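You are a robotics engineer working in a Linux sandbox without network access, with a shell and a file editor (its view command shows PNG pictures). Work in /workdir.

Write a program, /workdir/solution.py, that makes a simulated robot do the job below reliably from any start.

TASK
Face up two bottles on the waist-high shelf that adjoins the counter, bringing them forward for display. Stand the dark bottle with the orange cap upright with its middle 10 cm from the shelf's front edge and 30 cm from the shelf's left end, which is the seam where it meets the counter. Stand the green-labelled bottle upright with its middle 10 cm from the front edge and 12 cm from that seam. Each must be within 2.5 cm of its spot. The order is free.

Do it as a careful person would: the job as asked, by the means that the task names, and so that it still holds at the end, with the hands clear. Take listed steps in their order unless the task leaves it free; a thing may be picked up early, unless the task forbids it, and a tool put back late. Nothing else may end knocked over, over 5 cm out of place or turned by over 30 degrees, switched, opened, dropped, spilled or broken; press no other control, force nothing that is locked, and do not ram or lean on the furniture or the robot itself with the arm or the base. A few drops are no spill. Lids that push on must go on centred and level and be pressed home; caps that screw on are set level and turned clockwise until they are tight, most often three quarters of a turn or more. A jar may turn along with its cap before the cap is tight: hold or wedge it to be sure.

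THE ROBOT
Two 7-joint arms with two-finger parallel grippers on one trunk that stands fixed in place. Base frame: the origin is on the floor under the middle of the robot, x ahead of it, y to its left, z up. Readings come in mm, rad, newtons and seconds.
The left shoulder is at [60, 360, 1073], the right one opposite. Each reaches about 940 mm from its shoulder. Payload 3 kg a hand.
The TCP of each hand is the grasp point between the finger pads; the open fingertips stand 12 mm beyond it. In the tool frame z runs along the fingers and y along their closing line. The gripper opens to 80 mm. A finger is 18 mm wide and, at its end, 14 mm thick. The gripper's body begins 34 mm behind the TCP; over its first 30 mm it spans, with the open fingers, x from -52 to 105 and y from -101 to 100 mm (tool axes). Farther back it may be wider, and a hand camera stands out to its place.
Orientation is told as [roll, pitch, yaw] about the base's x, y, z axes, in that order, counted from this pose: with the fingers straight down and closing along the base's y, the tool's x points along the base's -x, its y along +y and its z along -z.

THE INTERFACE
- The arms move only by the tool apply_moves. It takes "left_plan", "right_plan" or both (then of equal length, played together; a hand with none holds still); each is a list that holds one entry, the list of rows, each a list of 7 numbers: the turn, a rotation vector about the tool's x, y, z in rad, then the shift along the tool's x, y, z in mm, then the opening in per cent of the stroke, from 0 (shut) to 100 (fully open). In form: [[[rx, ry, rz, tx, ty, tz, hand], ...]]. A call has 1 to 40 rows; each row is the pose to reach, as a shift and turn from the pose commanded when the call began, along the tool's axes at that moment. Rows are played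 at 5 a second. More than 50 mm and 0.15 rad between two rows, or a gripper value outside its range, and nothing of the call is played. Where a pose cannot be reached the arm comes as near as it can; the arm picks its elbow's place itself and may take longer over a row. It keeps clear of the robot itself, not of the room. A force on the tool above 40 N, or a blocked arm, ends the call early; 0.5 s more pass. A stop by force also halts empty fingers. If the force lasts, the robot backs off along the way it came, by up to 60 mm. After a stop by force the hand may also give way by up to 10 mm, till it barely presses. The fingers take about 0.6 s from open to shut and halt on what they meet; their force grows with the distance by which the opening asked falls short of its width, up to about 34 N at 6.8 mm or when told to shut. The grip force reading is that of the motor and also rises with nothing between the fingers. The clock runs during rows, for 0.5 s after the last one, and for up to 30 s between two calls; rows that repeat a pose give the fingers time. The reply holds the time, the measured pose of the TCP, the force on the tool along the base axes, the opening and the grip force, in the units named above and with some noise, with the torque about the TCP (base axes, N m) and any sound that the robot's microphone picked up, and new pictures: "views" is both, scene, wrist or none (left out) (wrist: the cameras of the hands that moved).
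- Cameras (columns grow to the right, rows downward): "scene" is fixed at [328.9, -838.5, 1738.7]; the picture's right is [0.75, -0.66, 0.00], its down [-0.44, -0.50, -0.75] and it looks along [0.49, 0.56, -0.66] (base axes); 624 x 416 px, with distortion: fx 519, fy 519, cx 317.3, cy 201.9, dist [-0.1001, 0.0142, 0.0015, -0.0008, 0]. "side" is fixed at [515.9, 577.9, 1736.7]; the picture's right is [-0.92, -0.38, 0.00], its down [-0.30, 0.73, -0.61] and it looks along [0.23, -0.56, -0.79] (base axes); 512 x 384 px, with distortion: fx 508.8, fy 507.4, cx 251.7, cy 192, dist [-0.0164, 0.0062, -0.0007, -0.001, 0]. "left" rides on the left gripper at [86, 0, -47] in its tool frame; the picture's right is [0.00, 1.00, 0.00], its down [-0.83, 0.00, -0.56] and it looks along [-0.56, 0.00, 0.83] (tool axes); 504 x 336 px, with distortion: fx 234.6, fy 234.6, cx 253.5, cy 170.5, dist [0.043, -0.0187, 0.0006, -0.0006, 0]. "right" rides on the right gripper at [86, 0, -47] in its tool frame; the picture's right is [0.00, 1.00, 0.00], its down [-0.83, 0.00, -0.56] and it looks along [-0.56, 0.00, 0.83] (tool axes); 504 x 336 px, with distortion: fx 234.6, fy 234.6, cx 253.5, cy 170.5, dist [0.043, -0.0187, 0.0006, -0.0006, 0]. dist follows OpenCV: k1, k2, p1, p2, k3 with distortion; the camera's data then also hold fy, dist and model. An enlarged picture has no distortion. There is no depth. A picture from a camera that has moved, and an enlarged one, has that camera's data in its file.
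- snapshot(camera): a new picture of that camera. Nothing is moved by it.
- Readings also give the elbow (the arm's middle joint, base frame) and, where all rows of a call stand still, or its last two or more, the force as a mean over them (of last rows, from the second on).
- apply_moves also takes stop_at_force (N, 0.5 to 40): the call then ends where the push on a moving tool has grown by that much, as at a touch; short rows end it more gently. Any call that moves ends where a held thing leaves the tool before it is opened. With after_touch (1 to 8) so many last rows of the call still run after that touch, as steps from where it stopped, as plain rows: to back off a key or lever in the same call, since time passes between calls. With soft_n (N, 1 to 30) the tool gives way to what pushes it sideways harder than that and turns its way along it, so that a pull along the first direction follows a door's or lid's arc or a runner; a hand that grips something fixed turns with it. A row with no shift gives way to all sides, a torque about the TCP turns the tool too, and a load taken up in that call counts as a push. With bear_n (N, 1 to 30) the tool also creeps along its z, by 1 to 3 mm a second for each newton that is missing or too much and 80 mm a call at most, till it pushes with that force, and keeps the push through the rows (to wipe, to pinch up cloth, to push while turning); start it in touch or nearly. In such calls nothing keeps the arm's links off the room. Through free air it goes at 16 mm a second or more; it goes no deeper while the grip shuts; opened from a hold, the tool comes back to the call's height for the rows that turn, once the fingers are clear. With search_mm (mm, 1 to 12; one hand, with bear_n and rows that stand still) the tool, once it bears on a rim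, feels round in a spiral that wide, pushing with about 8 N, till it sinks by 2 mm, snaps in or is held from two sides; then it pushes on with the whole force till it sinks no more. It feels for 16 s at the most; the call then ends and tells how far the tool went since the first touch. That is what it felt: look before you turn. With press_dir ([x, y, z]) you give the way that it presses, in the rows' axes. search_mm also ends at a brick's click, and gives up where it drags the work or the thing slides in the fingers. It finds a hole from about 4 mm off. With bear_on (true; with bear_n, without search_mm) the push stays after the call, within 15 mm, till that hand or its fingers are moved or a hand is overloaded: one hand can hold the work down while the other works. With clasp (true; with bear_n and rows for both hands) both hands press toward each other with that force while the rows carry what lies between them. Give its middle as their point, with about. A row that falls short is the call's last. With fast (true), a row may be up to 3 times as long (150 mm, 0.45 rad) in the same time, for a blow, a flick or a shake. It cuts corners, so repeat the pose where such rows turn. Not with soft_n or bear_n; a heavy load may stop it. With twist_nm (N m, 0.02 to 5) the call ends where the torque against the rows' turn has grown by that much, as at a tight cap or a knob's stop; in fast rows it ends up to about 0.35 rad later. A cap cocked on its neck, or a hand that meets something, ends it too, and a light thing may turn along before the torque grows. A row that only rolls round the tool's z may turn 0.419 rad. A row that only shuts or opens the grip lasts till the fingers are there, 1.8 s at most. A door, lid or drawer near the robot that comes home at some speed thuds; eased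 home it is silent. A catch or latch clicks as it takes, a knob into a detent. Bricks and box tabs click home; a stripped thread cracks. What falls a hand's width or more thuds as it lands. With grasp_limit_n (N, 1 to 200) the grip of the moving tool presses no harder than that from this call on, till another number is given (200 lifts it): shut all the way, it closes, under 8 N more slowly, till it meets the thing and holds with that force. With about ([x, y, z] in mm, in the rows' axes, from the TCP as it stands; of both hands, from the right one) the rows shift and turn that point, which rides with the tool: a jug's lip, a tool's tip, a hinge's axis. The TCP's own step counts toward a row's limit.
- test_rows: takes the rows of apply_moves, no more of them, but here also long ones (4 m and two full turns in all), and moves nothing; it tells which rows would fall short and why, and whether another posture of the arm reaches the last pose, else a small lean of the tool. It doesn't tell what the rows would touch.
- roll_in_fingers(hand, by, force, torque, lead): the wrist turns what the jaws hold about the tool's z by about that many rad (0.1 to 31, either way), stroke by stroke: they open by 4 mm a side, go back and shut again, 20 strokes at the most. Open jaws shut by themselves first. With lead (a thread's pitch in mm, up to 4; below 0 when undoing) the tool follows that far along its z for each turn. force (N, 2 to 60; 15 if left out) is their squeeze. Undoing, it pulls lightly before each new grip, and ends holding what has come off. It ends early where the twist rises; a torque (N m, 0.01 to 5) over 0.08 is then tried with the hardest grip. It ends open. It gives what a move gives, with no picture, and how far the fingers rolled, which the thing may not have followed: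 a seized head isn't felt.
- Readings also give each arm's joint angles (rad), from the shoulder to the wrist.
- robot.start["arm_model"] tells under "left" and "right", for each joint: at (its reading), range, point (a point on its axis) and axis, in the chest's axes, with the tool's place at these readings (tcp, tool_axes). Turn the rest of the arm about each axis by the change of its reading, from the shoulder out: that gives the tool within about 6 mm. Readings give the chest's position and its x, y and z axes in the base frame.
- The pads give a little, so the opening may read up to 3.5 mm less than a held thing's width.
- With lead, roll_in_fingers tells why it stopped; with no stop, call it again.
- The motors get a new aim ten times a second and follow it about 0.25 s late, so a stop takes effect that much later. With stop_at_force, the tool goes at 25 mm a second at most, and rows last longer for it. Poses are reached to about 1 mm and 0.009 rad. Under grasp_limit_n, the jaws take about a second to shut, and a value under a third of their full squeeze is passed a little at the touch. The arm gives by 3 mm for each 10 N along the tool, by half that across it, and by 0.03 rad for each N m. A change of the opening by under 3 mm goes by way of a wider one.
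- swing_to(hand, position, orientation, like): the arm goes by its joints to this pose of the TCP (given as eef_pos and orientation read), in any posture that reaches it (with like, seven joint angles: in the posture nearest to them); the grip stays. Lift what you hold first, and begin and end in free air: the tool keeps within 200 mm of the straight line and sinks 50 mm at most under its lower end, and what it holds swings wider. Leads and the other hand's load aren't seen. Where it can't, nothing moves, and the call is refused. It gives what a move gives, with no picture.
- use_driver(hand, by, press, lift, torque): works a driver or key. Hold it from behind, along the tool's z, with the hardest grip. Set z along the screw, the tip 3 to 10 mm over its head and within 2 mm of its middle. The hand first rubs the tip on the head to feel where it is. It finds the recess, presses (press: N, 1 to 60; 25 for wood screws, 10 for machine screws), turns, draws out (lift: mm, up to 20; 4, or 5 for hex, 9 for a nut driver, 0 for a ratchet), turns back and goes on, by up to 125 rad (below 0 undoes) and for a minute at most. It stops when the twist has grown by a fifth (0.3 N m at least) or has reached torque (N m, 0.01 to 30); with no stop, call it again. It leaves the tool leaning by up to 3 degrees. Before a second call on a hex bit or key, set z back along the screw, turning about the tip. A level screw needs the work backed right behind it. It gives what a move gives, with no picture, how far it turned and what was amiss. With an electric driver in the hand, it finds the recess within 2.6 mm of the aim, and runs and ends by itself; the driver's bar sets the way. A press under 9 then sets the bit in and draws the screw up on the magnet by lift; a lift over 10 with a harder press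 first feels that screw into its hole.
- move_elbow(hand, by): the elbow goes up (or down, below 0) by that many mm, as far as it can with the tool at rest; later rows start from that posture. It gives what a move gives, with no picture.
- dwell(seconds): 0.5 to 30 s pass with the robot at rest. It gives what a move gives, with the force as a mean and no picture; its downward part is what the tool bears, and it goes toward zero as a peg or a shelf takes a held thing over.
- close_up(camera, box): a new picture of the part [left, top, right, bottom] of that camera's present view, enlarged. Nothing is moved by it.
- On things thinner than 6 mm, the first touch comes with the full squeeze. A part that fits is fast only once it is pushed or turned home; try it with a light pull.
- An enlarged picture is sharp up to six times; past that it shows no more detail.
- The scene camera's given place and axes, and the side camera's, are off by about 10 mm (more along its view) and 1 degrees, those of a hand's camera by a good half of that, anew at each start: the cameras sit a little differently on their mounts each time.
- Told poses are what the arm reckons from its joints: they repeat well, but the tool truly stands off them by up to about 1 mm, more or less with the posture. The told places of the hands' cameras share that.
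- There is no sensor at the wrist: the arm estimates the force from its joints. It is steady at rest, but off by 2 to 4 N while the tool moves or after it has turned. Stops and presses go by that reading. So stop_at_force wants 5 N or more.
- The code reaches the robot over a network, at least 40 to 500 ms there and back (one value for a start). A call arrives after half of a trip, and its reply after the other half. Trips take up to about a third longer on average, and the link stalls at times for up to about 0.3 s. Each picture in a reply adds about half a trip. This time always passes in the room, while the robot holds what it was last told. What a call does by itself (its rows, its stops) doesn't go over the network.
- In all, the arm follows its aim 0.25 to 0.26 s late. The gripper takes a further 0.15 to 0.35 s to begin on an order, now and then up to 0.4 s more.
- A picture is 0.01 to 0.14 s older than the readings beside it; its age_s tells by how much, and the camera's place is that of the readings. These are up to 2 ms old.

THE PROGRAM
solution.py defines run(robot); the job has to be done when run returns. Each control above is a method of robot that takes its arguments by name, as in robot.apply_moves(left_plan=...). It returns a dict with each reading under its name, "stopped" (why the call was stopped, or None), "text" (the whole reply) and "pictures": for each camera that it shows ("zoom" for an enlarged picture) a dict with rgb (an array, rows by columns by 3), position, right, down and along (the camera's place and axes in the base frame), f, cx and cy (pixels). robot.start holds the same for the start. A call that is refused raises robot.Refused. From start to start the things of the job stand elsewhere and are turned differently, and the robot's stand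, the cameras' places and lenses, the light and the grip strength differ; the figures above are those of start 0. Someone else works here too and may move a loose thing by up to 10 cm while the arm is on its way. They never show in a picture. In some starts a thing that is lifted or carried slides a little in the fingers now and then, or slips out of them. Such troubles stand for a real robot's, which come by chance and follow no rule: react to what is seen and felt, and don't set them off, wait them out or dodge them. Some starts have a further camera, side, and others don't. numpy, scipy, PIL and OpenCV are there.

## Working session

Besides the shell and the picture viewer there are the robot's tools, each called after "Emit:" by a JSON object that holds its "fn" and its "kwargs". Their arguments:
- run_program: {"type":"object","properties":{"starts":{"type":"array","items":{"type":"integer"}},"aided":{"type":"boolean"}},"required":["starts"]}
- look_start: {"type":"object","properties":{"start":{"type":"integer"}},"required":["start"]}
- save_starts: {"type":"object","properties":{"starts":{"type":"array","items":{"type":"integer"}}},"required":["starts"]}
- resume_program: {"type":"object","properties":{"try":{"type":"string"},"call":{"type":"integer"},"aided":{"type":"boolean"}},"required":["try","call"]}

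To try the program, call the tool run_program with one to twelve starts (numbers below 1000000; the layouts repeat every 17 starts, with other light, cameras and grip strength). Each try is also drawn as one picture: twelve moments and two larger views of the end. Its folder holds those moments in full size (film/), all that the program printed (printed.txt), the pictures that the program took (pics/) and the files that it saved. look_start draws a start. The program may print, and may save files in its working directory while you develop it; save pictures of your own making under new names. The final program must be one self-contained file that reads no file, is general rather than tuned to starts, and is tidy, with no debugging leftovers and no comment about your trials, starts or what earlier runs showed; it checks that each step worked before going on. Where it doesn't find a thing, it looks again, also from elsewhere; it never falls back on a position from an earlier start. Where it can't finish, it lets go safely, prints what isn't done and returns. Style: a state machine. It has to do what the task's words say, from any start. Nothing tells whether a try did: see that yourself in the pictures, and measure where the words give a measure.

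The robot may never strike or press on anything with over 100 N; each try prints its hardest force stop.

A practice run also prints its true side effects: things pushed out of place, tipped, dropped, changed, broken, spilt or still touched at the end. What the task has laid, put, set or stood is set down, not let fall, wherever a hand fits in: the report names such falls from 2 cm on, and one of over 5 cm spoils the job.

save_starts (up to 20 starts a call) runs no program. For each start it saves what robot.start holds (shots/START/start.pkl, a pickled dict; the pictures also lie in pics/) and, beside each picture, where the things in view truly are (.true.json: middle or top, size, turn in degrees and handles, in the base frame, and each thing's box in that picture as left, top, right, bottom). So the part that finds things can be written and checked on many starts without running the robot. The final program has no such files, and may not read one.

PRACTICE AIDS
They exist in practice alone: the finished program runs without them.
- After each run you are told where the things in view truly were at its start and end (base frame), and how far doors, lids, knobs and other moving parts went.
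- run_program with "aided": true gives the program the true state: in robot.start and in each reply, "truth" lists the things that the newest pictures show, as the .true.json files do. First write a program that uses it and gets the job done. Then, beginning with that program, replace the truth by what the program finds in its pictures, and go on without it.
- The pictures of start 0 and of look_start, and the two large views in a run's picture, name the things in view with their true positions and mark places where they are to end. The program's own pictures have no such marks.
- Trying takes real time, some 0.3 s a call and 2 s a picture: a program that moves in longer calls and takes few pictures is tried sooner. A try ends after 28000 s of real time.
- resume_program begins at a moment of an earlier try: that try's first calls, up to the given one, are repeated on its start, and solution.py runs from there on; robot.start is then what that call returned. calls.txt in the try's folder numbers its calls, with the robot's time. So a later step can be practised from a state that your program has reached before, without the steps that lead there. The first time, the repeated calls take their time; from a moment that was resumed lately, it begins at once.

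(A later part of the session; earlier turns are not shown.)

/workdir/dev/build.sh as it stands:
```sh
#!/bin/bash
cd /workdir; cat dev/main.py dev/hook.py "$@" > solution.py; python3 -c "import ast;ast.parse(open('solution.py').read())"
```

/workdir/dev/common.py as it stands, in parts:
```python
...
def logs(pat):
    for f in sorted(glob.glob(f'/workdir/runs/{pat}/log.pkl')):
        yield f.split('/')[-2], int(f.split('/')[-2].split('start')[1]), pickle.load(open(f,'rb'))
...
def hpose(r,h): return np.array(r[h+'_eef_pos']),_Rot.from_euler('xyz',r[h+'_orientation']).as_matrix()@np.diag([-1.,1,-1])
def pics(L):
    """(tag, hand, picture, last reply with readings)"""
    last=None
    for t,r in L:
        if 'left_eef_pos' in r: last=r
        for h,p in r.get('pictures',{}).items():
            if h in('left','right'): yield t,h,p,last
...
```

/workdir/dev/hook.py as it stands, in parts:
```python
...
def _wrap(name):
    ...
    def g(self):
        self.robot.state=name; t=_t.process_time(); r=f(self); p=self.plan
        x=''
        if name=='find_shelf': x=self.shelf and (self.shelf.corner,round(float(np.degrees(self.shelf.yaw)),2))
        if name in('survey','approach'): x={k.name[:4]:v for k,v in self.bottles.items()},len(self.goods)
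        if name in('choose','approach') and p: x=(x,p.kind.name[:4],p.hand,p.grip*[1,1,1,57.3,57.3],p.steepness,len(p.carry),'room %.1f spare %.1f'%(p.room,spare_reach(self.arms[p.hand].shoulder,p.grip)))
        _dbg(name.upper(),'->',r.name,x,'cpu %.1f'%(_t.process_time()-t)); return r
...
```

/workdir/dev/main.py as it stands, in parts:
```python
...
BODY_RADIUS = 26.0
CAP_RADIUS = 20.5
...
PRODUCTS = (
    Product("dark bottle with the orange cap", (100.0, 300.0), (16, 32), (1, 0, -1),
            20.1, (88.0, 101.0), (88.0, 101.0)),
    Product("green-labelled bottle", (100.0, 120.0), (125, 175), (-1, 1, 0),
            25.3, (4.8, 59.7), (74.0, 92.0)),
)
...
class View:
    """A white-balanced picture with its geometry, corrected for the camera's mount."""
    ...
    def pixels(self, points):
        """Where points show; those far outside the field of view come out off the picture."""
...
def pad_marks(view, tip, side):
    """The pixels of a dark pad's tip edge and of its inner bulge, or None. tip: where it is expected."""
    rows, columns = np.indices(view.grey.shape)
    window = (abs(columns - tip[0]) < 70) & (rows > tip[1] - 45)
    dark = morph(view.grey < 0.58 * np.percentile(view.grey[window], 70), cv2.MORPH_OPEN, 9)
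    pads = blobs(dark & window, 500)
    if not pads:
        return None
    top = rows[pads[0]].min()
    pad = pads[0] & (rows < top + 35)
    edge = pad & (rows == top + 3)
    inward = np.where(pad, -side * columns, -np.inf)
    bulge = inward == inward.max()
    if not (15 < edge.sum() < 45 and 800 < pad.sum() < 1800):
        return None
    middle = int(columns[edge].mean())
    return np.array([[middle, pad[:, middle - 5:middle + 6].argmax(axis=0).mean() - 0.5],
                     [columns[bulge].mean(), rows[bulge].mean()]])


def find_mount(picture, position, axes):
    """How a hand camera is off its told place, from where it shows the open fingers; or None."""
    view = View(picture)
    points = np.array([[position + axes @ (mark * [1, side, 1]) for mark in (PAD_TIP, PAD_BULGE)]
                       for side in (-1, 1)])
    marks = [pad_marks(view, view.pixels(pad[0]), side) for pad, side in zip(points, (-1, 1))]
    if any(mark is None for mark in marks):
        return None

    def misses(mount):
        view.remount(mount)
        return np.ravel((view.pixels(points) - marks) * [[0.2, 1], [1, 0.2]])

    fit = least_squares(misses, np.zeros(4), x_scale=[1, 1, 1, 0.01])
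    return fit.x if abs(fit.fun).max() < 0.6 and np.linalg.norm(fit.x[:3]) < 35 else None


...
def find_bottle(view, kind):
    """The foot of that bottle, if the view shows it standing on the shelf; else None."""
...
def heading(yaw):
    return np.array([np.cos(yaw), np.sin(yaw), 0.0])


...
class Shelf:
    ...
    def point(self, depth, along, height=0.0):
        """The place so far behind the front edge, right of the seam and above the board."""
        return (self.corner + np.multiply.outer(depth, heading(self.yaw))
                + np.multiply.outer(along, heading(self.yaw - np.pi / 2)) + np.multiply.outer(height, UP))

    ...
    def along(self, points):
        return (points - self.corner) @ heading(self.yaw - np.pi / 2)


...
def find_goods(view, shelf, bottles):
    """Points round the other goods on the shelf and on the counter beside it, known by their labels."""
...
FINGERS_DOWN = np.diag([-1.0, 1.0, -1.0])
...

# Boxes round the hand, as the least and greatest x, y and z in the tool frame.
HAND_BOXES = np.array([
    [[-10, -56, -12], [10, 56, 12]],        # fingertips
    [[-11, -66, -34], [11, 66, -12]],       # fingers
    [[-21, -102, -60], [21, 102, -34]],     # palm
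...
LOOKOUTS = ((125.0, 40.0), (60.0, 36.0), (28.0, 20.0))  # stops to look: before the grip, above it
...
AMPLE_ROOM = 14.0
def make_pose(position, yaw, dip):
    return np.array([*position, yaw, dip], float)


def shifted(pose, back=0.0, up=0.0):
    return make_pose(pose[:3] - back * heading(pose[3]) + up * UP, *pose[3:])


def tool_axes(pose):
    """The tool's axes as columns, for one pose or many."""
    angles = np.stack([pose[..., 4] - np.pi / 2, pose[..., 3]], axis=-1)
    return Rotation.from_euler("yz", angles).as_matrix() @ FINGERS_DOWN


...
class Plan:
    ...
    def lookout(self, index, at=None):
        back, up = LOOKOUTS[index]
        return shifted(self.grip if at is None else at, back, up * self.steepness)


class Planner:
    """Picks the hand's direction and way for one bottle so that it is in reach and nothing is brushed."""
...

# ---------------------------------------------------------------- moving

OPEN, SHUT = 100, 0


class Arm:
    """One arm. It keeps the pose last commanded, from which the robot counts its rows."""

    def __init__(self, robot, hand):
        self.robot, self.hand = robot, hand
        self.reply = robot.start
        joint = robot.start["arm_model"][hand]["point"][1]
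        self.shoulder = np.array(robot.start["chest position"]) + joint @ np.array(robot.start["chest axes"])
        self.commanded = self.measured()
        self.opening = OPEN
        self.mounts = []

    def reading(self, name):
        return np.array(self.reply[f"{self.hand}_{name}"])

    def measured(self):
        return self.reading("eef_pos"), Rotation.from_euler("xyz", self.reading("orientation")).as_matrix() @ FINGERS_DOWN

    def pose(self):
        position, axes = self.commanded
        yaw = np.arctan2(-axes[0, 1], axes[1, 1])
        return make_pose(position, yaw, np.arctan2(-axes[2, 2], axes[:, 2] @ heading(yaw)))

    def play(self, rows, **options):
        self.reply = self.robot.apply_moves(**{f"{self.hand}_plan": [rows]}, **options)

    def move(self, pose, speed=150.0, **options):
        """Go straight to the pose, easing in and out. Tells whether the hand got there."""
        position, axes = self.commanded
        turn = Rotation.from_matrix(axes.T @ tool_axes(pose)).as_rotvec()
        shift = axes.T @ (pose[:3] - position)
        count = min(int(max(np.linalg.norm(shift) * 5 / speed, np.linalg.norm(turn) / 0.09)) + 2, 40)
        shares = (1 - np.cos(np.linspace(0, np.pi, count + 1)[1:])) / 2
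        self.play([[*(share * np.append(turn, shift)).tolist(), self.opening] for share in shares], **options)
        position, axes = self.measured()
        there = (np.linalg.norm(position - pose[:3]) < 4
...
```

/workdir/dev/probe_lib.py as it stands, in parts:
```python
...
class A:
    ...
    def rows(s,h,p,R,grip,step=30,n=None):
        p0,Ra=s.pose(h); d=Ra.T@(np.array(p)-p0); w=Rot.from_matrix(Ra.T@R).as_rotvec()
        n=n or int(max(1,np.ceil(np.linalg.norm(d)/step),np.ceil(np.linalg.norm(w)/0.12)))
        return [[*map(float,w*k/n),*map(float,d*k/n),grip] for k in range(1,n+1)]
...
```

View /workdir/pics/t.png

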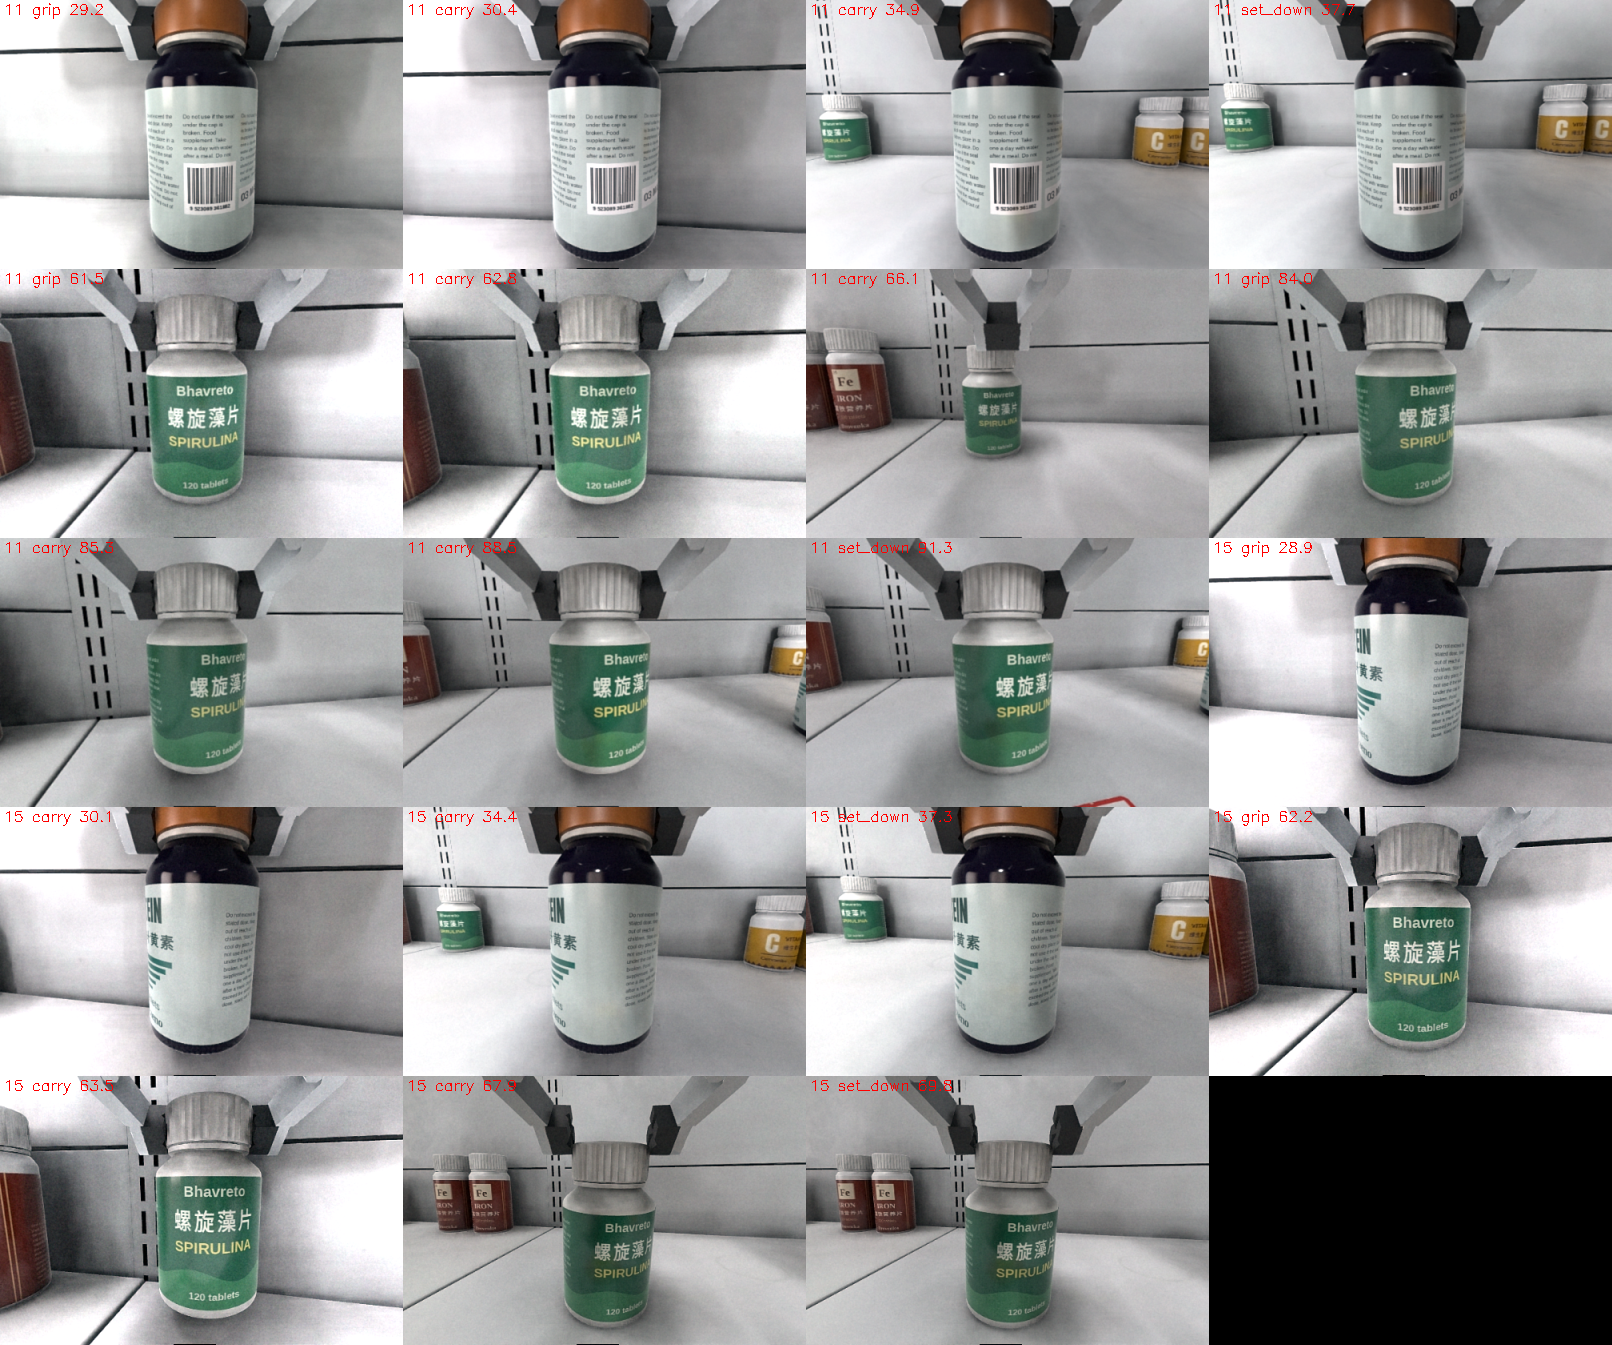

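```bash
cd /workdir/dev; cp main.py main_v1.py; python3 - <<'E'
s=open('main.py').read()
def rep(a,b):
    global s
    assert s.count(a)==1,(s.count(a),a)
    s=s.replace(a,b)
rep("window = (abs(columns - tip[0]) < 70) & (rows > tip[1] - 45)","window = (abs(columns - tip[0] - 15 * side) < 90) & (rows > tip[1] - 50)")
rep("if not (15 < edge.sum() < 45 and 800 < pad.sum() < 1800):","if not (15 < edge.sum() < 65 and 800 < pad.sum() < 3000):")
rep('''"""How a hand camera is off its told place, from where it shows the open fingers; or None."""''',
    '''"""How a hand camera is off its told place, from where it shows the open fingers; and the misfit in pixels."""''')
rep('''    if any(mark is None for mark in marks):
        return None
''','''    if any(mark is None for mark in marks):
        return np.zeros(4), np.inf
''')
rep("return fit.x if abs(fit.fun).max() < 0.6 and np.linalg.norm(fit.x[:3]) < 35 else None",
    "return fit.x, abs(fit.fun).max() if np.linalg.norm(fit.x[:3]) < 35 and abs(fit.x[3]) < 0.035 else np.inf")
open('main.py','w').write(s)
E
cat > t1.py <<'E'
from common import *
import main as V
for d,i,L in logs('00[56]*'):
    o={}
    for t,h,p,r in pics(L):
        if t.startswith(('find_shelf','survey','edge')):
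            m,e=V.find_mount(p,*hpose(r,h)); o.setdefault(h,[]).append(np.r_[m*[1,1,1,57.3],e])
    for h,v in o.items():
        v=np.array(v); g=v[v[:,4]<0.6]; print(d,h,len(v),len(g),np.median(g,0),np.ptp(g,axis=0) if len(g) else '', v[v[:,4]>=0.6].round(1).tolist()[:3])
E
python3 t1.py
```

```text
005_start10 left 3 1 [ 1.88  4.76 -7.74 -0.39  0.32] [0. 0. 0. 0. 0.] [[3.5, 8.3, -7.1, -3.5, inf], [0.0, 0.0, 0.0, 0.0, inf]]
005_start2 left 3 2 [-3.02 -0.54 -7.66 -0.13  0.14] [0.02 0.35 0.61 0.22 0.1 ] [[5.3, 2.1, -17.3, -6.2, inf]]
005_start3 left 3 1 [  4.84  -1.93 -12.16   0.52   0.21] [0. 0. 0. 0. 0.] [[21.7, -2.2, -38.8, -6.5, inf], [25.7, 9.2, -34.7, -14.5, inf]]
005_start4 left 3 2 [ 0.18 -2.16 -0.55  0.01  0.2 ] [0.21 0.21 0.12 0.03 0.  ] [[25.5, -3.1, -37.9, -10.4, inf]]
005_start6 left 3 1 [ 8.8  -1.57 -3.75  0.68  0.31] [0. 0. 0. 0. 0.] [[9.8, 3.4, -7.4, -5.3, inf], [0.0, 0.0, 0.0, 0.0, inf]]
005_start7 left 3 1 [-3.5   4.45  1.7  -0.4   0.1 ] [0. 0. 0. 0. 0.] [[-1.8, 8.2, 2.4, -2.7, inf], [15.4, 9.8, -23.6, -12.6, inf]]
005_start8 left 3 2 [-2.34 -7.28  0.17  0.46  0.23] [0.23 0.18 0.49 0.05 0.  ] [[-4.2, -5.1, 0.6, 2.9, inf]]
005_start9 left 3 2 [-1.7  -6.04 -0.47  0.45  0.22] [0.35 0.13 0.11 0.13 0.04] [[0.8, 0.5, -7.6, -6.9, inf]]
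006_start11 left 6 3 [-2.7   7.02 -5.73 -0.42  0.21] [0.44 0.1  0.45 0.17 0.09] [[0.0, 0.0, 0.0, 0.0, inf], [0.0, 0.0, 0.0, 0.0, inf], [0.0, 0.0, 0.0, 0.0, inf]]
006_start12 left 35 29 [-0.63  5.03 20.04 -0.13  0.39] [1.17 0.84 0.84 0.14 0.29] [[-0.7, 4.6, 19.5, -0.2, 0.7], [-1.0, 4.6, 19.5, -0.2, 0.7], [-1.0, 5.1, 19.3, -0.2, 0.7]]
006_start14 left 5 5 [-2.19  0.05 -5.43 -0.07  0.14] [1.38 0.93 1.53 0.17 0.01] []
006_start15 left 5 4 [ 5.08  6.33 -3.23  0.37  0.18] [0.66 0.38 0.78 0.07 0.14] [[5.5, 6.2, -3.8, 0.3, 0.9]]
006_start16 left 5 5 [0.81 3.62 7.05 0.04 0.34] [0.32 0.37 0.44 0.09 0.01] []
006_start30 left 5 5 [  1.41 -10.52   1.78  -0.42   0.37] [0.85 0.56 0.78 0.09 0.2 ] []
```

```bash
cd /workdir/dev; python3 - <<'E'
s=open('main.py').read()
def rep(a,b):
    global s
    assert s.count(a)==1,(s.count(a),a)
    s=s.replace(a,b)
rep('''    return fit.x, abs(fit.fun).max() if np.linalg.norm(fit.x[:3]) < 35 and abs(fit.x[3]) < 0.035 else np.inf
''','''    misfit = abs(fit.fun).max()
    if misfit > 2 or np.linalg.norm(fit.x[:3]) > 35 or abs(fit.x[3]) > 0.03:
        return np.zeros(4), np.inf
    return fit.x, misfit
''')
rep('''# Boxes round the hand, as the least and greatest x, y and z in the tool frame.''',
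    '''# Boxes round the hand with its fingers ajar, as the least and greatest x, y and z in the tool frame.''')
rep("[[-10, -56, -12], [10, 56, 12]], ","[[-10, -46, -12], [10, 46, 12]], ")
rep("[[-11, -66, -34], [11, 66, -12]],","[[-11, -56, -34], [11, 56, -12]],")
i=s.index("# ---------------------------------------------------------------- moving")
s=s[:i]+'''# ---------------------------------------------------------------- moving

OPEN, AJAR, SHUT = 100, 75, 0
TOUCH = 6.0     # newtons


class Arm:
    """One arm. It keeps the pose last commanded, from which the robot counts its rows."""

    def __init__(self, robot, hand):
        self.robot, self.hand = robot, hand
        self.reply = robot.start
        joint = robot.start["arm_model"][hand]["point"][1]
        self.shoulder = np.array(robot.start["chest position"]) + joint @ np.array(robot.start["chest axes"])
        self.commanded = self.measured()
        self.opening = OPEN
        self.mount = None

    def reading(self, name):
        return np.array(self.reply[f"{self.hand}_{name}"])

    def measured(self):
        turn = Rotation.from_euler("xyz", self.reading("orientation"))
        return self.reading("eef_pos"), turn.as_matrix() @ FINGERS_DOWN

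    def pose(self):
        position, axes = self.commanded
        yaw = np.arctan2(-axes[0, 1], axes[1, 1])
        return make_pose(position, yaw, np.arctan2(-axes[2, 2], axes[:, 2] @ heading(yaw)))

    def play(self, rows, **options):
        """Tells whether the rows were taken and ran without a stop."""
        try:
            self.reply = self.robot.apply_moves(**{f"{self.hand}_plan": [rows]}, **options)
        except self.robot.Refused:
            return False
        if self.reply["stopped"]:
            self.commanded = self.measured()
        return not self.reply["stopped"]

    def move(self, pose, speed=150.0, **options):
        """Go straight to the pose, easing in and out. Tells whether the hand got there."""
        position, axes = self.commanded
        turn = Rotation.from_matrix(axes.T @ tool_axes(pose)).as_rotvec()
        shift = axes.T @ (pose[:3] - position)
        count = min(int(max(np.linalg.norm(shift) * 5 / speed, np.linalg.norm(turn) / 0.09)) + 2, 40)
        shares = (1 - np.cos(np.linspace(0, np.pi, count + 1)[1:])) / 2
        if not self.play([[*(share * np.append(turn, shift)).tolist(), self.opening] for share in shares], **options):
            return False
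        position, axes = self.measured()
        there = (np.linalg.norm(position - pose[:3]) < 4
                 and Rotation.from_matrix(axes.T @ tool_axes(pose)).magnitude() < 0.04)
        fell_short = not there or "out of reach" in self.reply["text"]
        self.commanded = (position, axes) if fell_short else (pose[:3], tool_axes(pose))
        return there

    def set_fingers(self, opening):
        self.opening = opening
        self.play([[0, 0, 0, 0, 0, 0, opening]] * 2)

    def holds_cap(self):
        return abs(self.reading("grip_width") - 2 * CAP_RADIUS) < 4.5

    def picture(self):
        return self.robot.snapshot(camera=self.hand)["pictures"][self.hand]

    def look(self):
        return View(self.picture(), self.mount)

    def calibrate(self, poses):
        """Find the camera's true mount, trying these poses until the fingers stand out clearly."""
        fits = []
        for pose in poses:
            self.move(pose)
            fits.append(find_mount(self.picture(), *self.measured()))
            if fits[-1][1] < 0.6:
                break
        self.mount, _ = min(fits, key=lambda fit: fit[1])


# ---------------------------------------------------------------- the job

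PARKING = {"left": make_pose([440, 380, 1190], 0, np.radians(80)),
           "right": make_pose([440, -420, 1190], 0, np.radians(80))}
SEARCH_PLACES = ((540, 140, 1150), (540, 20, 1150), (540, 280, 1150), (480, 80, 1180), (570, 200, 1150),
                 (520, -100, 1150), (520, 400, 1170))
# Places from which the shelf is surveyed: behind its front edge, right of the seam, above the board.
SURVEY_PLACES = {"left": ((-50, 150, 200), (-50, 40, 215), (-70, 250, 215), (-110, 120, 240)),
                 "right": ((-50, 300, 200), (-50, 400, 215), (-70, 220, 215), (-110, 330, 240))}
SURVEY_DIP = np.radians(62)     # the camera sees the whole board
WALL_DIP = np.radians(54)       # it sees the fingers against the bare back wall
NEAR_ENOUGH = 10.0              # a bottle farther than this from its spot is set anew
TOLERANCE = 25.0
LEAST_ROOM = -5.0               # the boxes round the hand are larger than the hand by about this
MOST_TRIES = 10


class State(Enum):
    PARK = auto()
    FIND_SHELF = auto()
    SURVEY = auto()
    CHOOSE = auto()
    APPROACH = auto()
    GRIP = auto()
    CARRY = auto()
    SET_DOWN = auto()
    RELEASE = auto()
    WITHDRAW = auto()
    FINISH = auto()
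    END = auto()


class Job:
    """The state machine: each state is a method that does its step, checks it and names the next state."""

    def __init__(self, robot):
        self.arms = {hand: Arm(robot, hand) for hand in PARKING}
        self.arm = self.arms["left"]
        self.shelf = None
        self.bottles = {}
        self.goods = np.empty((0, 3))
        self.plan = None
        self.tries = dict.fromkeys(PRODUCTS, 0)

    def run(self):
        state = State.PARK
        while state is not State.END:
            state = getattr(self, state.name.lower())()

    def use(self, hand):
        """Work with this hand from now on, with its camera calibrated and the other hand out of its way."""
        if hand != self.arm.hand:
            self.arm.move(PARKING[self.arm.hand])
            self.arm = self.arms[hand]
        if self.arm.mount is None:
            self.arm.calibrate(self.survey_pose(place, WALL_DIP) for place in SURVEY_PLACES[hand])

    def survey_pose(self, place, dip=SURVEY_DIP):
        return make_pose(self.shelf.point(*place), self.shelf.yaw, dip)

    def survey_views(self, hands):
        """Views of the shelf from one place after the other."""
        for hand in hands:
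            self.use(hand)
            for place in SURVEY_PLACES[hand]:
                self.arm.move(self.survey_pose(place))
                yield self.arm.look()

    def unplaced(self, limit):
        return [kind for kind in PRODUCTS if kind not in self.bottles
                or np.linalg.norm(self.bottles[kind] - self.shelf.point(*kind.spot)) > limit]

    def make_plan(self, kind, arms, near=None):
        plan = Planner(self.shelf, kind, self.bottles, self.goods).plan(arms, near)
        return plan if plan and plan.room > LEAST_ROOM else None

    def park(self):
        """Draw the left hand back from the furniture and put the right one aside."""
        pose = self.arm.pose()
        self.arm.move(shifted(pose, back=max(pose[0] - SEARCH_PLACES[0][0], 0)))
        self.arms["right"].move(PARKING["right"])
        return State.FIND_SHELF

    def find_shelf(self):
        """Find the seam and the front edge from afar, then measure them from close by."""
        for place in SEARCH_PLACES:
            self.arm.move(make_pose(place, 0, SURVEY_DIP))
            self.shelf = find_shelf(View(self.arm.picture()))
            for view in self.survey_views(["left"] if self.shelf else []):
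                shelf = find_shelf(view)
                if shelf and np.linalg.norm(shelf.corner - self.shelf.corner) < 45:
                    self.shelf = shelf
                    return State.SURVEY
        return State.FINISH

    def survey(self):
        """See where the two bottles and their neighbours stand now."""
        self.bottles, views = {}, []
        for view in self.survey_views(["left", "right"]):
            views.append(view)
            for kind in PRODUCTS:
                if kind not in self.bottles and (foot := find_bottle(view, kind)) is not None:
                    self.bottles[kind] = foot
            if len(self.bottles) == len(PRODUCTS):
                break
        self.goods = find_goods(views[0], self.shelf, self.bottles)
        return State.CHOOSE

    def choose(self):
        """Take the first bottle that is off its spot and has room, else the one with the most room."""
        plans = [plan for kind in self.unplaced(NEAR_ENOUGH) if kind in self.bottles and self.tries[kind] < MOST_TRIES
                 and (plan := self.make_plan(kind, self.arms.values()))]
        if not plans:
            return State.FINISH
        self.plan = max(plans, key=lambda plan: min(plan.room, AMPLE_ROOM / 2))
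        self.tries[self.plan.kind] += 1
        return State.APPROACH

    def approach(self):
        """Close in on the cap by stages, looking anew at each; begin afresh if a bottle has moved."""
        kind, hand = self.plan.kind, self.plan.hand
        if hand != self.arm.hand:
            self.use(hand)
            self.arm.move(self.survey_pose(SURVEY_PLACES[hand][0], WALL_DIP))
        self.arm.opening = AJAR
        for index, speed in enumerate((120, 70, 50)):
            if not self.arm.move(self.plan.lookout(index), speed):
                return State.WITHDRAW
            view = self.arm.look()
            seen = {other: foot for other in self.bottles if (foot := find_bottle(view, other)) is not None}
            if kind not in seen or any(np.linalg.norm(foot - self.bottles[other]) > 25 for other, foot in seen.items()):
                return State.WITHDRAW
            self.bottles[kind] = seen[kind]
            if not (plan := self.make_plan(kind, [self.arm], self.plan.grip)):
                return State.WITHDRAW
            self.plan = plan
        return State.GRIP if self.arm.move(self.plan.grip, 25, stop_at_force=1.5 * TOUCH) else State.WITHDRAW

    def grip(self):
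        """Close the fingers and check by their width that they have the cap."""
        self.arm.set_fingers(SHUT)
        return State.CARRY if self.arm.holds_cap() else State.RELEASE

    def carry(self):
        """Lift the bottle clear of the board and take it to its spot; stop where it slips, drags or meets something."""
        width = self.arm.reading("grip_width")
        for pose in self.plan.carry:
            if not self.arm.move(pose, 30, stop_at_force=TOUCH) or abs(self.arm.reading("grip_width") - width) > 0.7:
                break
        return State.SET_DOWN if self.arm.holds_cap() else State.RELEASE

    def set_down(self):
        """Lower the bottle to the height it was taken from, or until a second touch shows that the board has it."""
        for _ in range(4):
            pose = self.arm.pose()
            down = self.arm.move(shifted(pose, up=self.plan.grip[2] - 1 - pose[2]), 8, stop_at_force=TOUCH)
            if down or pose[2] - self.arm.pose()[2] < 1.5 or not self.arm.holds_cap():
                break
        return State.RELEASE

    def release(self):
        """Open the fingers and check that they are off the cap."""
        for opening in (AJAR, AJAR, OPEN):
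            self.arm.set_fingers(opening)
            if self.arm.reading("grip_width") > 2 * BODY_RADIUS + 3:
                break
        return State.WITHDRAW

    def withdraw(self):
        """Take the empty hand up and out of the shelf."""
        pose = self.arm.pose()
        clear = self.plan.lookout(1)[2]
        if pose[2] < clear - 5:
            self.arm.move(shifted(pose, back=LOOKOUTS[2][0], up=clear - pose[2]), 60)
        self.arm.opening = OPEN
        self.arm.move(self.survey_pose((-50, max(self.shelf.along(self.arm.pose()[:3]), 40), 200)))
        return State.SURVEY

    def finish(self):
        """Clear the hands and say what is left undone."""
        self.arm.move(PARKING[self.arm.hand])
        for kind in self.unplaced(TOLERANCE):
            print(f"Not done: the {kind.name} was not seen standing on its spot.")
        return State.END


def run(robot):
    Job(robot).run()
'''
open('main.py','w').write(s)
h=open('hook.py').read().replace("self.robot.state=name","self.arm.robot.state=name"); open('hook.py','w').write(h)
E
cat > summ.py <<'E'
from common import *
import sys,re
for f in sorted(glob.glob(f'/workdir/runs/{sys.argv[1]}/dbg.txt')):
    T=open(f).read().split('\n'); st=[l.split(' ')[0] for l in T if '->' in l and l[0]!=' ']
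    print(f.split('/')[-2],' '.join(s[:2] for s in st))
    prev=''
    for l in T:
        if '!!' in l: print('   ',prev[:24],l[:190])
        if '->' in l and l[0]!=' ': prev=l.split(' ')[2]
E
./build.sh
```

```text
(no output)
```

Emit:
{"fn": "run_program", "kwargs": {"starts": [12,11,15,101,102,103,104,105]}}

```text
start 12: the program ran to its end; ended at 83 s after 45 calls; force stops 0; side effects: none; picture: runs/007_start12/film.png
truly, at the start (base frame, mm): lutein bottle middle [913.0, 23.0, 979.0], turned -85.0 degrees; left bay main shelf top [810.0, -232.0, 930.0], turned -90.0 degrees; spirulina bottle middle [924.0, 185.0, 974.0], turned -75.0 degrees; bottle cap middle [495.0, 320.0, 1016.0], turned -90.0 degrees; calcium bottle middle [495.0, 320.0, 976.0], turned -90.0 degrees; bottle cap middle [600.0, 360.0, 1008.0], turned -110.0 degrees; bottle cap middle [510.0, 470.0, 1036.0], turned -80.0 degrees; price card middle [697.0, -268.0, 930.0], turned -89.0 degrees; vitamin bottle middle [600.0, 360.0, 971.0], turned -110.0 degrees; price card middle [690.0, -78.0, 930.0], turned -86.0 degrees; collagen bottle middle [510.0, 470.0, 987.0], turned -80.0 degrees; bottle cap middle [822.0, -472.0, 1032.0], turned -95.0 degrees; bottle cap middle [931.0, -245.0, 1008.0], turned -82.0 degrees; bottle cap middle [931.0, -293.0, 1008.0], turned -90.0 degrees; fish oil bottle middle [485.0, 580.0, 975.0], turned -70.0 degrees; price card middle [696.0, 121.0, 930.0], turned -88.0 degrees
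truly, at the end (base frame, mm): lutein bottle middle [759.0, -67.0, 979.0], turned -85.0 degrees; left bay main shelf top [810.0, -232.0, 930.0], turned -90.0 degrees; spirulina bottle middle [759.0, 114.0, 974.0], turned -75.0 degrees; bottle cap middle [510.0, 470.0, 1036.0], turned -80.0 degrees; bottle cap middle [485.0, 580.0, 1017.0], turned -70.0 degrees; fish oil bottle middle [485.0, 580.0, 975.0], turned -70.0 degrees; bottle cap middle [590.0, 610.0, 1032.0], turned -50.0 degrees; iron bottle middle [590.0, 610.0, 985.0], turned -50.0 degrees; price card middle [696.0, -508.0, 930.0], turned -92.0 degrees; price card middle [692.0, 510.0, 930.0], turned -92.0 degrees; price card middle [697.0, -268.0, 930.0], turned -89.0 degrees; bottle cap middle [822.0, -472.0, 1032.0], turned -95.0 degrees; iron bottle middle [822.0, -472.0, 985.0], turned -95.0 degrees; price card middle [696.0, 121.0, 930.0], turned -88.0 degrees

start 11: the program ran to its end; ended at 90 s after 49 calls; force stops 0; side effects: none; picture: runs/007_start11/film.png
truly, at the start (base frame, mm): lutein bottle middle [925.0, -68.0, 979.0], turned 126.0 degrees; left bay main shelf top [810.0, -282.0, 930.0], turned -90.0 degrees; spirulina bottle middle [924.0, 135.0, 974.0], turned -75.0 degrees; bottle cap middle [495.0, 270.0, 1016.0], turned -90.0 degrees; bottle cap middle [600.0, 310.0, 1008.0], turned -110.0 degrees; bottle cap middle [510.0, 420.0, 1036.0], turned -80.0 degrees; calcium bottle middle [495.0, 270.0, 976.0], turned -90.0 degrees; vitamin bottle middle [600.0, 310.0, 971.0], turned -110.0 degrees; price card middle [690.0, -128.0, 930.0], turned -86.0 degrees; collagen bottle middle [510.0, 420.0, 987.0], turned -80.0 degrees; price card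 middle [697.0, -318.0, 930.0], turned -89.0 degrees; bottle cap middle [485.0, 530.0, 1017.0], turned -70.0 degrees; bottle cap middle [590.0, 560.0, 1032.0], turned -50.0 degrees; price card middle [696.0, 71.0, 930.0], turned -88.0 degrees; fish oil bottle middle [485.0, 530.0, 975.0], turned -70.0 degrees; price card middle [692.0, 460.0, 930.0], turned -92.0 degrees
truly, at the end (base frame, mm): lutein bottle middle [761.0, -113.0, 979.0], turned 126.0 degrees; left bay main shelf top [810.0, -282.0, 930.0], turned -90.0 degrees; spirulina bottle middle [760.0, 67.0, 974.0], turned -75.0 degrees; bottle cap middle [495.0, 270.0, 1016.0], turned -90.0 degrees; collagen bottle middle [510.0, 420.0, 987.0], turned -80.0 degrees; bottle cap middle [600.0, 310.0, 1008.0], turned -110.0 degrees; calcium bottle middle [495.0, 270.0, 976.0], turned -90.0 degrees; fish oil bottle middle [485.0, 530.0, 975.0], turned -70.0 degrees; vitamin bottle middle [600.0, 310.0, 971.0], turned -110.0 degrees; iron bottle middle [590.0, 560.0, 985.0], turned -50.0 degrees; price card middle [692.0, 460.0, 930.0], turned -92.0 degrees; price card middle [697.0, -318.0, 930.0], turned -89.0 degrees; price card middle [696.0, -558.0, 930.0], turned -92.0 degrees; bottle cap middle [822.0, -522.0, 1032.0], turned -95.0 degrees; price card middle [692.0, 620.0, 930.0], turned -89.0 degrees; iron bottle middle [822.0, -522.0, 985.0], turned -95.0 degrees

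start 15: the program ran to its end; ended at 95 s after 50 calls; force stops 0; side effects: none; picture: runs/007_start15/film.png
truly, at the start (base frame, mm): lutein bottle middle [919.0, -58.0, 979.0], turned -146.0 degrees; left bay main shelf top [810.0, -282.0, 930.0], turned -90.0 degrees; spirulina bottle middle [924.0, 135.0, 974.0], turned -75.0 degrees; bottle cap middle [495.0, 270.0, 1016.0], turned -90.0 degrees; bottle cap middle [600.0, 310.0, 1008.0], turned -110.0 degrees; calcium bottle middle [495.0, 270.0, 976.0], turned -90.0 degrees; bottle cap middle [510.0, 420.0, 1036.0], turned -80.0 degrees; vitamin bottle middle [600.0, 310.0, 971.0], turned -110.0 degrees; collagen bottle middle [510.0, 420.0, 987.0], turned -80.0 degrees; price card middle [696.0, 71.0, 930.0], turned -88.0 degrees; price card middle [691.0, -128.0, 930.0], turned -86.0 degrees; fish oil bottle middle [485.0, 530.0, 975.0], turned -70.0 degrees; bottle cap middle [590.0, 560.0, 1032.0], turned -50.0 degrees; price card middle [692.0, 460.0, 930.0], turned -92.0 degrees; iron bottle middle [590.0, 560.0, 985.0], turned -50.0 degrees; price card middle [697.0, -318.0, 930.0], turned -88.0 degrees
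truly, at the end (base frame, mm): lutein bottle middle [760.0, -115.0, 979.0], turned -146.0 degrees; left bay main shelf top [810.0, -282.0, 930.0], turned -90.0 degrees; spirulina bottle middle [761.0, 64.0, 974.0], turned -75.0 degrees; bottle cap middle [510.0, 420.0, 1036.0], turned -80.0 degrees; bottle cap middle [495.0, 270.0, 1016.0], turned -90.0 degrees; collagen bottle middle [510.0, 420.0, 987.0], turned -80.0 degrees; calcium bottle middle [495.0, 270.0, 976.0], turned -90.0 degrees; bottle cap middle [590.0, 560.0, 1032.0], turned -50.0 degrees; price card middle [692.0, 460.0, 930.0], turned -92.0 degrees; price card middle [697.0, -318.0, 930.0], turned -88.0 degrees; price card middle [696.0, -558.0, 930.0], turned -92.0 degrees; bottle cap middle [823.0, -522.0, 1032.0], turned -95.0 degrees; price card middle [692.0, 620.0, 930.0], turned -89.0 degrees; iron bottle middle [823.0, -522.0, 985.0], turned -95.0 degrees

start 101: the program ran to its end; ended at 84 s after 43 calls; force stops 0; side effects: none; picture: runs/007_start101/film.png
truly, at the start (base frame, mm): lutein bottle middle [918.0, -1.0, 979.0], turned 167.0 degrees; left bay main shelf top [810.0, -282.0, 930.0], turned -90.0 degrees; spirulina bottle middle [924.0, 135.0, 974.0], turned -75.0 degrees; bottle cap middle [495.0, 270.0, 1016.0], turned -90.0 degrees; bottle cap middle [600.0, 310.0, 1008.0], turned -110.0 degrees; price card middle [697.0, -318.0, 930.0], turned -88.0 degrees; calcium bottle middle [495.0, 270.0, 976.0], turned -90.0 degrees; price card middle [691.0, -128.0, 930.0], turned -86.0 degrees; vitamin bottle middle [600.0, 310.0, 971.0], turned -110.0 degrees; bottle cap middle [510.0, 420.0, 1036.0], turned -80.0 degrees; collagen bottle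 middle [510.0, 420.0, 987.0], turned -80.0 degrees; price card middle [696.0, 71.0, 930.0], turned -88.0 degrees; bottle cap middle [823.0, -522.0, 1032.0], turned -95.0 degrees; price card middle [696.0, -558.0, 930.0], turned -92.0 degrees; bottle cap middle [931.0, -295.0, 1008.0], turned -82.0 degrees; bottle cap middle [931.0, -343.0, 1008.0], turned -90.0 degrees
truly, at the end (base frame, mm): lutein bottle middle [761.0, -114.0, 979.0], turned 167.0 degrees; left bay main shelf top [810.0, -282.0, 930.0], turned -90.0 degrees; spirulina bottle middle [761.0, 67.0, 974.0], turned -75.0 degrees; bottle cap middle [510.0, 420.0, 1036.0], turned -80.0 degrees; bottle cap middle [495.0, 270.0, 1016.0], turned -90.0 degrees; collagen bottle middle [510.0, 420.0, 987.0], turned -80.0 degrees; bottle cap middle [485.0, 530.0, 1017.0], turned -70.0 degrees; bottle cap middle [600.0, 310.0, 1008.0], turned -110.0 degrees; calcium bottle middle [495.0, 270.0, 976.0], turned -90.0 degrees; fish oil bottle middle [485.0, 530.0, 975.0], turned -70.0 degrees; vitamin bottle middle [600.0, 310.0, 971.0], turned -110.0 degrees; price card middle [692.0, 460.0, 930.0], turned -92.0 degrees; price card middle [697.0, -318.0, 930.0], turned -88.0 degrees; price card middle [696.0, -558.0, 930.0], turned -92.0 degrees; bottle cap middle [823.0, -522.0, 1032.0], turned -95.0 degrees; iron bottle middle [823.0, -522.0, 985.0], turned -95.0 degrees

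start 102: the program ran to its end; ended at 102 s after 58 calls; force stops 0; side effects: none; picture: runs/007_start102/film.png
truly, at the start (base frame, mm): lutein bottle middle [928.0, 60.0, 979.0], turned -178.0 degrees; left bay main shelf top [810.0, -232.0, 930.0], turned -90.0 degrees; spirulina bottle middle [924.0, 185.0, 974.0], turned -75.0 degrees; bottle cap middle [495.0, 320.0, 1016.0], turned -90.0 degrees; bottle cap middle [600.0, 360.0, 1008.0], turned -110.0 degrees; bottle cap middle [510.0, 470.0, 1036.0], turned -80.0 degrees; calcium bottle middle [495.0, 320.0, 976.0], turned -90.0 degrees; vitamin bottle middle [600.0, 360.0, 971.0], turned -110.0 degrees; collagen bottle middle [510.0, 470.0, 987.0], turned -80.0 degrees; price card middle [690.0, -78.0, 930.0], turned -86.0 degrees; price card middle [697.0, -268.0, 930.0], turned -89.0 degrees; fish oil bottle middle [485.0, 580.0, 975.0], turned -70.0 degrees; price card middle [692.0, 510.0, 930.0], turned -92.0 degrees; iron bottle middle [590.0, 610.0, 985.0], turned -50.0 degrees; price card middle [696.0, 121.0, 930.0], turned -88.0 degrees; bottle cap middle [918.0, 380.0, 1032.0], turned -84.0 degrees
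truly, at the end (base frame, mm): lutein bottle middle [760.0, -65.0, 979.0], turned -178.0 degrees; left bay main shelf top [810.0, -232.0, 930.0], turned -90.0 degrees; spirulina bottle middle [761.0, 115.0, 974.0], turned -75.0 degrees; bottle cap middle [495.0, 320.0, 1016.0], turned -90.0 degrees; bottle cap middle [510.0, 470.0, 1036.0], turned -80.0 degrees; calcium bottle middle [495.0, 320.0, 976.0], turned -90.0 degrees; bottle cap middle [600.0, 360.0, 1008.0], turned -110.0 degrees; collagen bottle middle [510.0, 470.0, 987.0], turned -80.0 degrees; bottle cap middle [485.0, 580.0, 1017.0], turned -70.0 degrees; vitamin bottle middle [600.0, 360.0, 971.0], turned -110.0 degrees; bottle cap middle [590.0, 610.0, 1032.0], turned -50.0 degrees; iron bottle middle [590.0, 610.0, 985.0], turned -50.0 degrees; price card middle [696.0, -508.0, 930.0], turned -92.0 degrees; price card middle [692.0, 510.0, 930.0], turned -92.0 degrees; price card middle [697.0, -268.0, 930.0], turned -89.0 degrees; bottle cap middle [822.0, -472.0, 1032.0], turned -95.0 degrees

start 103: the program ran to its end; ended at 101 s after 48 calls; force stops 0; side effects: none; picture: runs/007_start103/film.png
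truly, at the start (base frame, mm): lutein bottle middle [911.0, -108.0, 979.0], turned 169.0 degrees; left bay main shelf top [810.0, -332.0, 930.0], turned -90.0 degrees; spirulina bottle middle [924.0, 85.0, 974.0], turned -75.0 degrees; bottle cap middle [495.0, 220.0, 1016.0], turned -90.0 degrees; bottle cap middle [510.0, 370.0, 1036.0], turned -80.0 degrees; bottle cap middle [600.0, 260.0, 1008.0], turned -110.0 degrees; calcium bottle middle [495.0, 220.0, 976.0], turned -90.0 degrees; vitamin bottle middle [600.0, 260.0, 971.0], turned -110.0 degrees; collagen bottle middle [510.0, 370.0, 987.0], turned -80.0 degrees; bottle cap middle [485.0, 480.0, 1017.0], turned -70.0 degrees; bottle cap middle [590.0, 510.0, 1032.0], turned -50.0 degrees; fish oil bottle middle [485.0, 480.0, 975.0], turned -70.0 degrees; price card middle [691.0, -178.0, 930.0], turned -86.0 degrees; price card middle [697.0, -368.0, 930.0], turned -88.0 degrees; iron bottle middle [590.0, 510.0, 985.0], turned -50.0 degrees; price card middle [696.0, 21.0, 930.0], turned -88.0 degrees
truly, at the end (base frame, mm): lutein bottle middle [761.0, -167.0, 979.0], turned 169.0 degrees; left bay main shelf top [810.0, -332.0, 930.0], turned -90.0 degrees; spirulina bottle middle [762.0, 13.0, 974.0], turned -75.0 degrees; bottle cap middle [510.0, 370.0, 1036.0], turned -80.0 degrees; bottle cap middle [485.0, 480.0, 1017.0], turned -70.0 degrees; collagen bottle middle [510.0, 370.0, 987.0], turned -80.0 degrees; bottle cap middle [495.0, 220.0, 1016.0], turned -90.0 degrees; bottle cap middle [590.0, 510.0, 1032.0], turned -50.0 degrees; bottle cap middle [600.0, 260.0, 1008.0], turned -110.0 degrees; calcium bottle middle [495.0, 220.0, 976.0], turned -90.0 degrees; iron bottle middle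 [590.0, 510.0, 985.0], turned -50.0 degrees; vitamin bottle middle [600.0, 260.0, 971.0], turned -110.0 degrees; price card middle [692.0, 410.0, 930.0], turned -92.0 degrees; price card middle [697.0, -368.0, 930.0], turned -88.0 degrees; bottle cap middle [490.0, 720.0, 1009.0], turned -60.0 degrees; price card middle [692.0, 570.0, 930.0], turned -89.0 degrees

start 104: the program ran to its end; ended at 99 s after 49 calls; force stops 0; side effects: none; picture: runs/007_start104/film.png
truly, at the start (base frame, mm): lutein bottle middle [913.0, -99.0, 979.0], turned 116.0 degrees; left bay main shelf top [810.0, -332.0, 930.0], turned -90.0 degrees; spirulina bottle middle [924.0, 85.0, 974.0], turned -75.0 degrees; bottle cap middle [600.0, 260.0, 1008.0], turned -110.0 degrees; bottle cap middle [495.0, 220.0, 1016.0], turned -90.0 degrees; vitamin bottle middle [600.0, 260.0, 971.0], turned -110.0 degrees; bottle cap middle [510.0, 370.0, 1036.0], turned -80.0 degrees; calcium bottle middle [495.0, 220.0, 976.0], turned -90.0 degrees; price card middle [690.0, -178.0, 930.0], turned -86.0 degrees; price card middle [697.0, -368.0, 930.0], turned -89.0 degrees; collagen bottle middle [510.0, 370.0, 987.0], turned -80.0 degrees; price card middle [696.0, 21.0, 930.0], turned -88.0 degrees; bottle cap middle [918.0, 220.0, 1032.0], turned -77.0 degrees; price card middle [692.0, 410.0, 930.0], turned -92.0 degrees; bottle cap middle [918.0, 280.0, 1032.0], turned -84.0 degrees; bottle cap middle [924.0, 85.0, 1013.0], turned -75.0 degrees
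truly, at the end (base frame, mm): lutein bottle middle [759.0, -165.0, 979.0], turned 116.0 degrees; left bay main shelf top [810.0, -332.0, 930.0], turned -90.0 degrees; spirulina bottle middle [759.0, 15.0, 974.0], turned -75.0 degrees; bottle cap middle [510.0, 370.0, 1036.0], turned -80.0 degrees; bottle cap middle [485.0, 480.0, 1017.0], turned -70.0 degrees; collagen bottle middle [510.0, 370.0, 987.0], turned -80.0 degrees; bottle cap middle [495.0, 220.0, 1016.0], turned -90.0 degrees; fish oil bottle middle [485.0, 480.0, 975.0], turned -70.0 degrees; bottle cap middle [590.0, 510.0, 1032.0], turned -50.0 degrees; bottle cap middle [600.0, 260.0, 1008.0], turned -110.0 degrees; calcium bottle middle [495.0, 220.0, 976.0], turned -90.0 degrees; iron bottle middle [590.0, 510.0, 985.0], turned -50.0 degrees; vitamin bottle middle [600.0, 260.0, 971.0], turned -110.0 degrees; price card middle [692.0, 410.0, 930.0], turned -92.0 degrees; price card middle [697.0, -368.0, 930.0], turned -89.0 degrees; bottle cap middle [490.0, 720.0, 1009.0], turned -60.0 degrees

start 105: the program ran to its end; ended at 121 s after 59 calls; force stops 0; side effects: none; picture: runs/007_start105/film.png
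truly, at the start (base frame, mm): lutein bottle middle [923.0, 70.0, 979.0], turned 1.0 degrees; left bay main shelf top [810.0, -182.0, 930.0], turned -90.0 degrees; spirulina bottle middle [924.0, 235.0, 974.0], turned -75.0 degrees; bottle cap middle [495.0, 370.0, 1016.0], turned -90.0 degrees; bottle cap middle [600.0, 410.0, 1008.0], turned -110.0 degrees; bottle cap middle [510.0, 520.0, 1036.0], turned -80.0 degrees; vitamin bottle middle [600.0, 410.0, 971.0], turned -110.0 degrees; calcium bottle middle [495.0, 370.0, 976.0], turned -90.0 degrees; price card middle [690.0, -28.0, 930.0], turned -86.0 degrees; price card middle [697.0, -218.0, 930.0], turned -89.0 degrees; collagen bottle middle [510.0, 520.0, 987.0], turned -80.0 degrees; bottle cap middle [485.0, 630.0, 1017.0], turned -70.0 degrees; bottle cap middle [590.0, 660.0, 1032.0], turned -50.0 degrees; fish oil bottle middle [485.0, 630.0, 975.0], turned -70.0 degrees; price card middle [692.0, 560.0, 930.0], turned -92.0 degrees; iron bottle middle [590.0, 660.0, 985.0], turned -50.0 degrees
truly, at the end (base frame, mm): lutein bottle middle [759.0, -14.0, 979.0], turned -2.0 degrees; left bay main shelf top [810.0, -182.0, 930.0], turned -90.0 degrees; spirulina bottle middle [761.0, 166.0, 974.0], turned -75.0 degrees; bottle cap middle [495.0, 370.0, 1016.0], turned -90.0 degrees; bottle cap middle [510.0, 520.0, 1036.0], turned -80.0 degrees; calcium bottle middle [495.0, 370.0, 976.0], turned -90.0 degrees; bottle cap middle [600.0, 410.0, 1008.0], turned -110.0 degrees; collagen bottle middle [510.0, 520.0, 987.0], turned -80.0 degrees; vitamin bottle middle [600.0, 410.0, 971.0], turned -110.0 degrees; bottle cap middle [485.0, 630.0, 1017.0], turned -70.0 degrees; fish oil bottle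 middle [485.0, 630.0, 975.0], turned -70.0 degrees; bottle cap middle [590.0, 660.0, 1032.0], turned -50.0 degrees; price card middle [696.0, -458.0, 930.0], turned -92.0 degrees; iron bottle middle [590.0, 660.0, 985.0], turned -50.0 degrees; bottle cap middle [822.0, -422.0, 1032.0], turned -95.0 degrees; price card middle [697.0, -218.0, 930.0], turned -89.0 degrees
```

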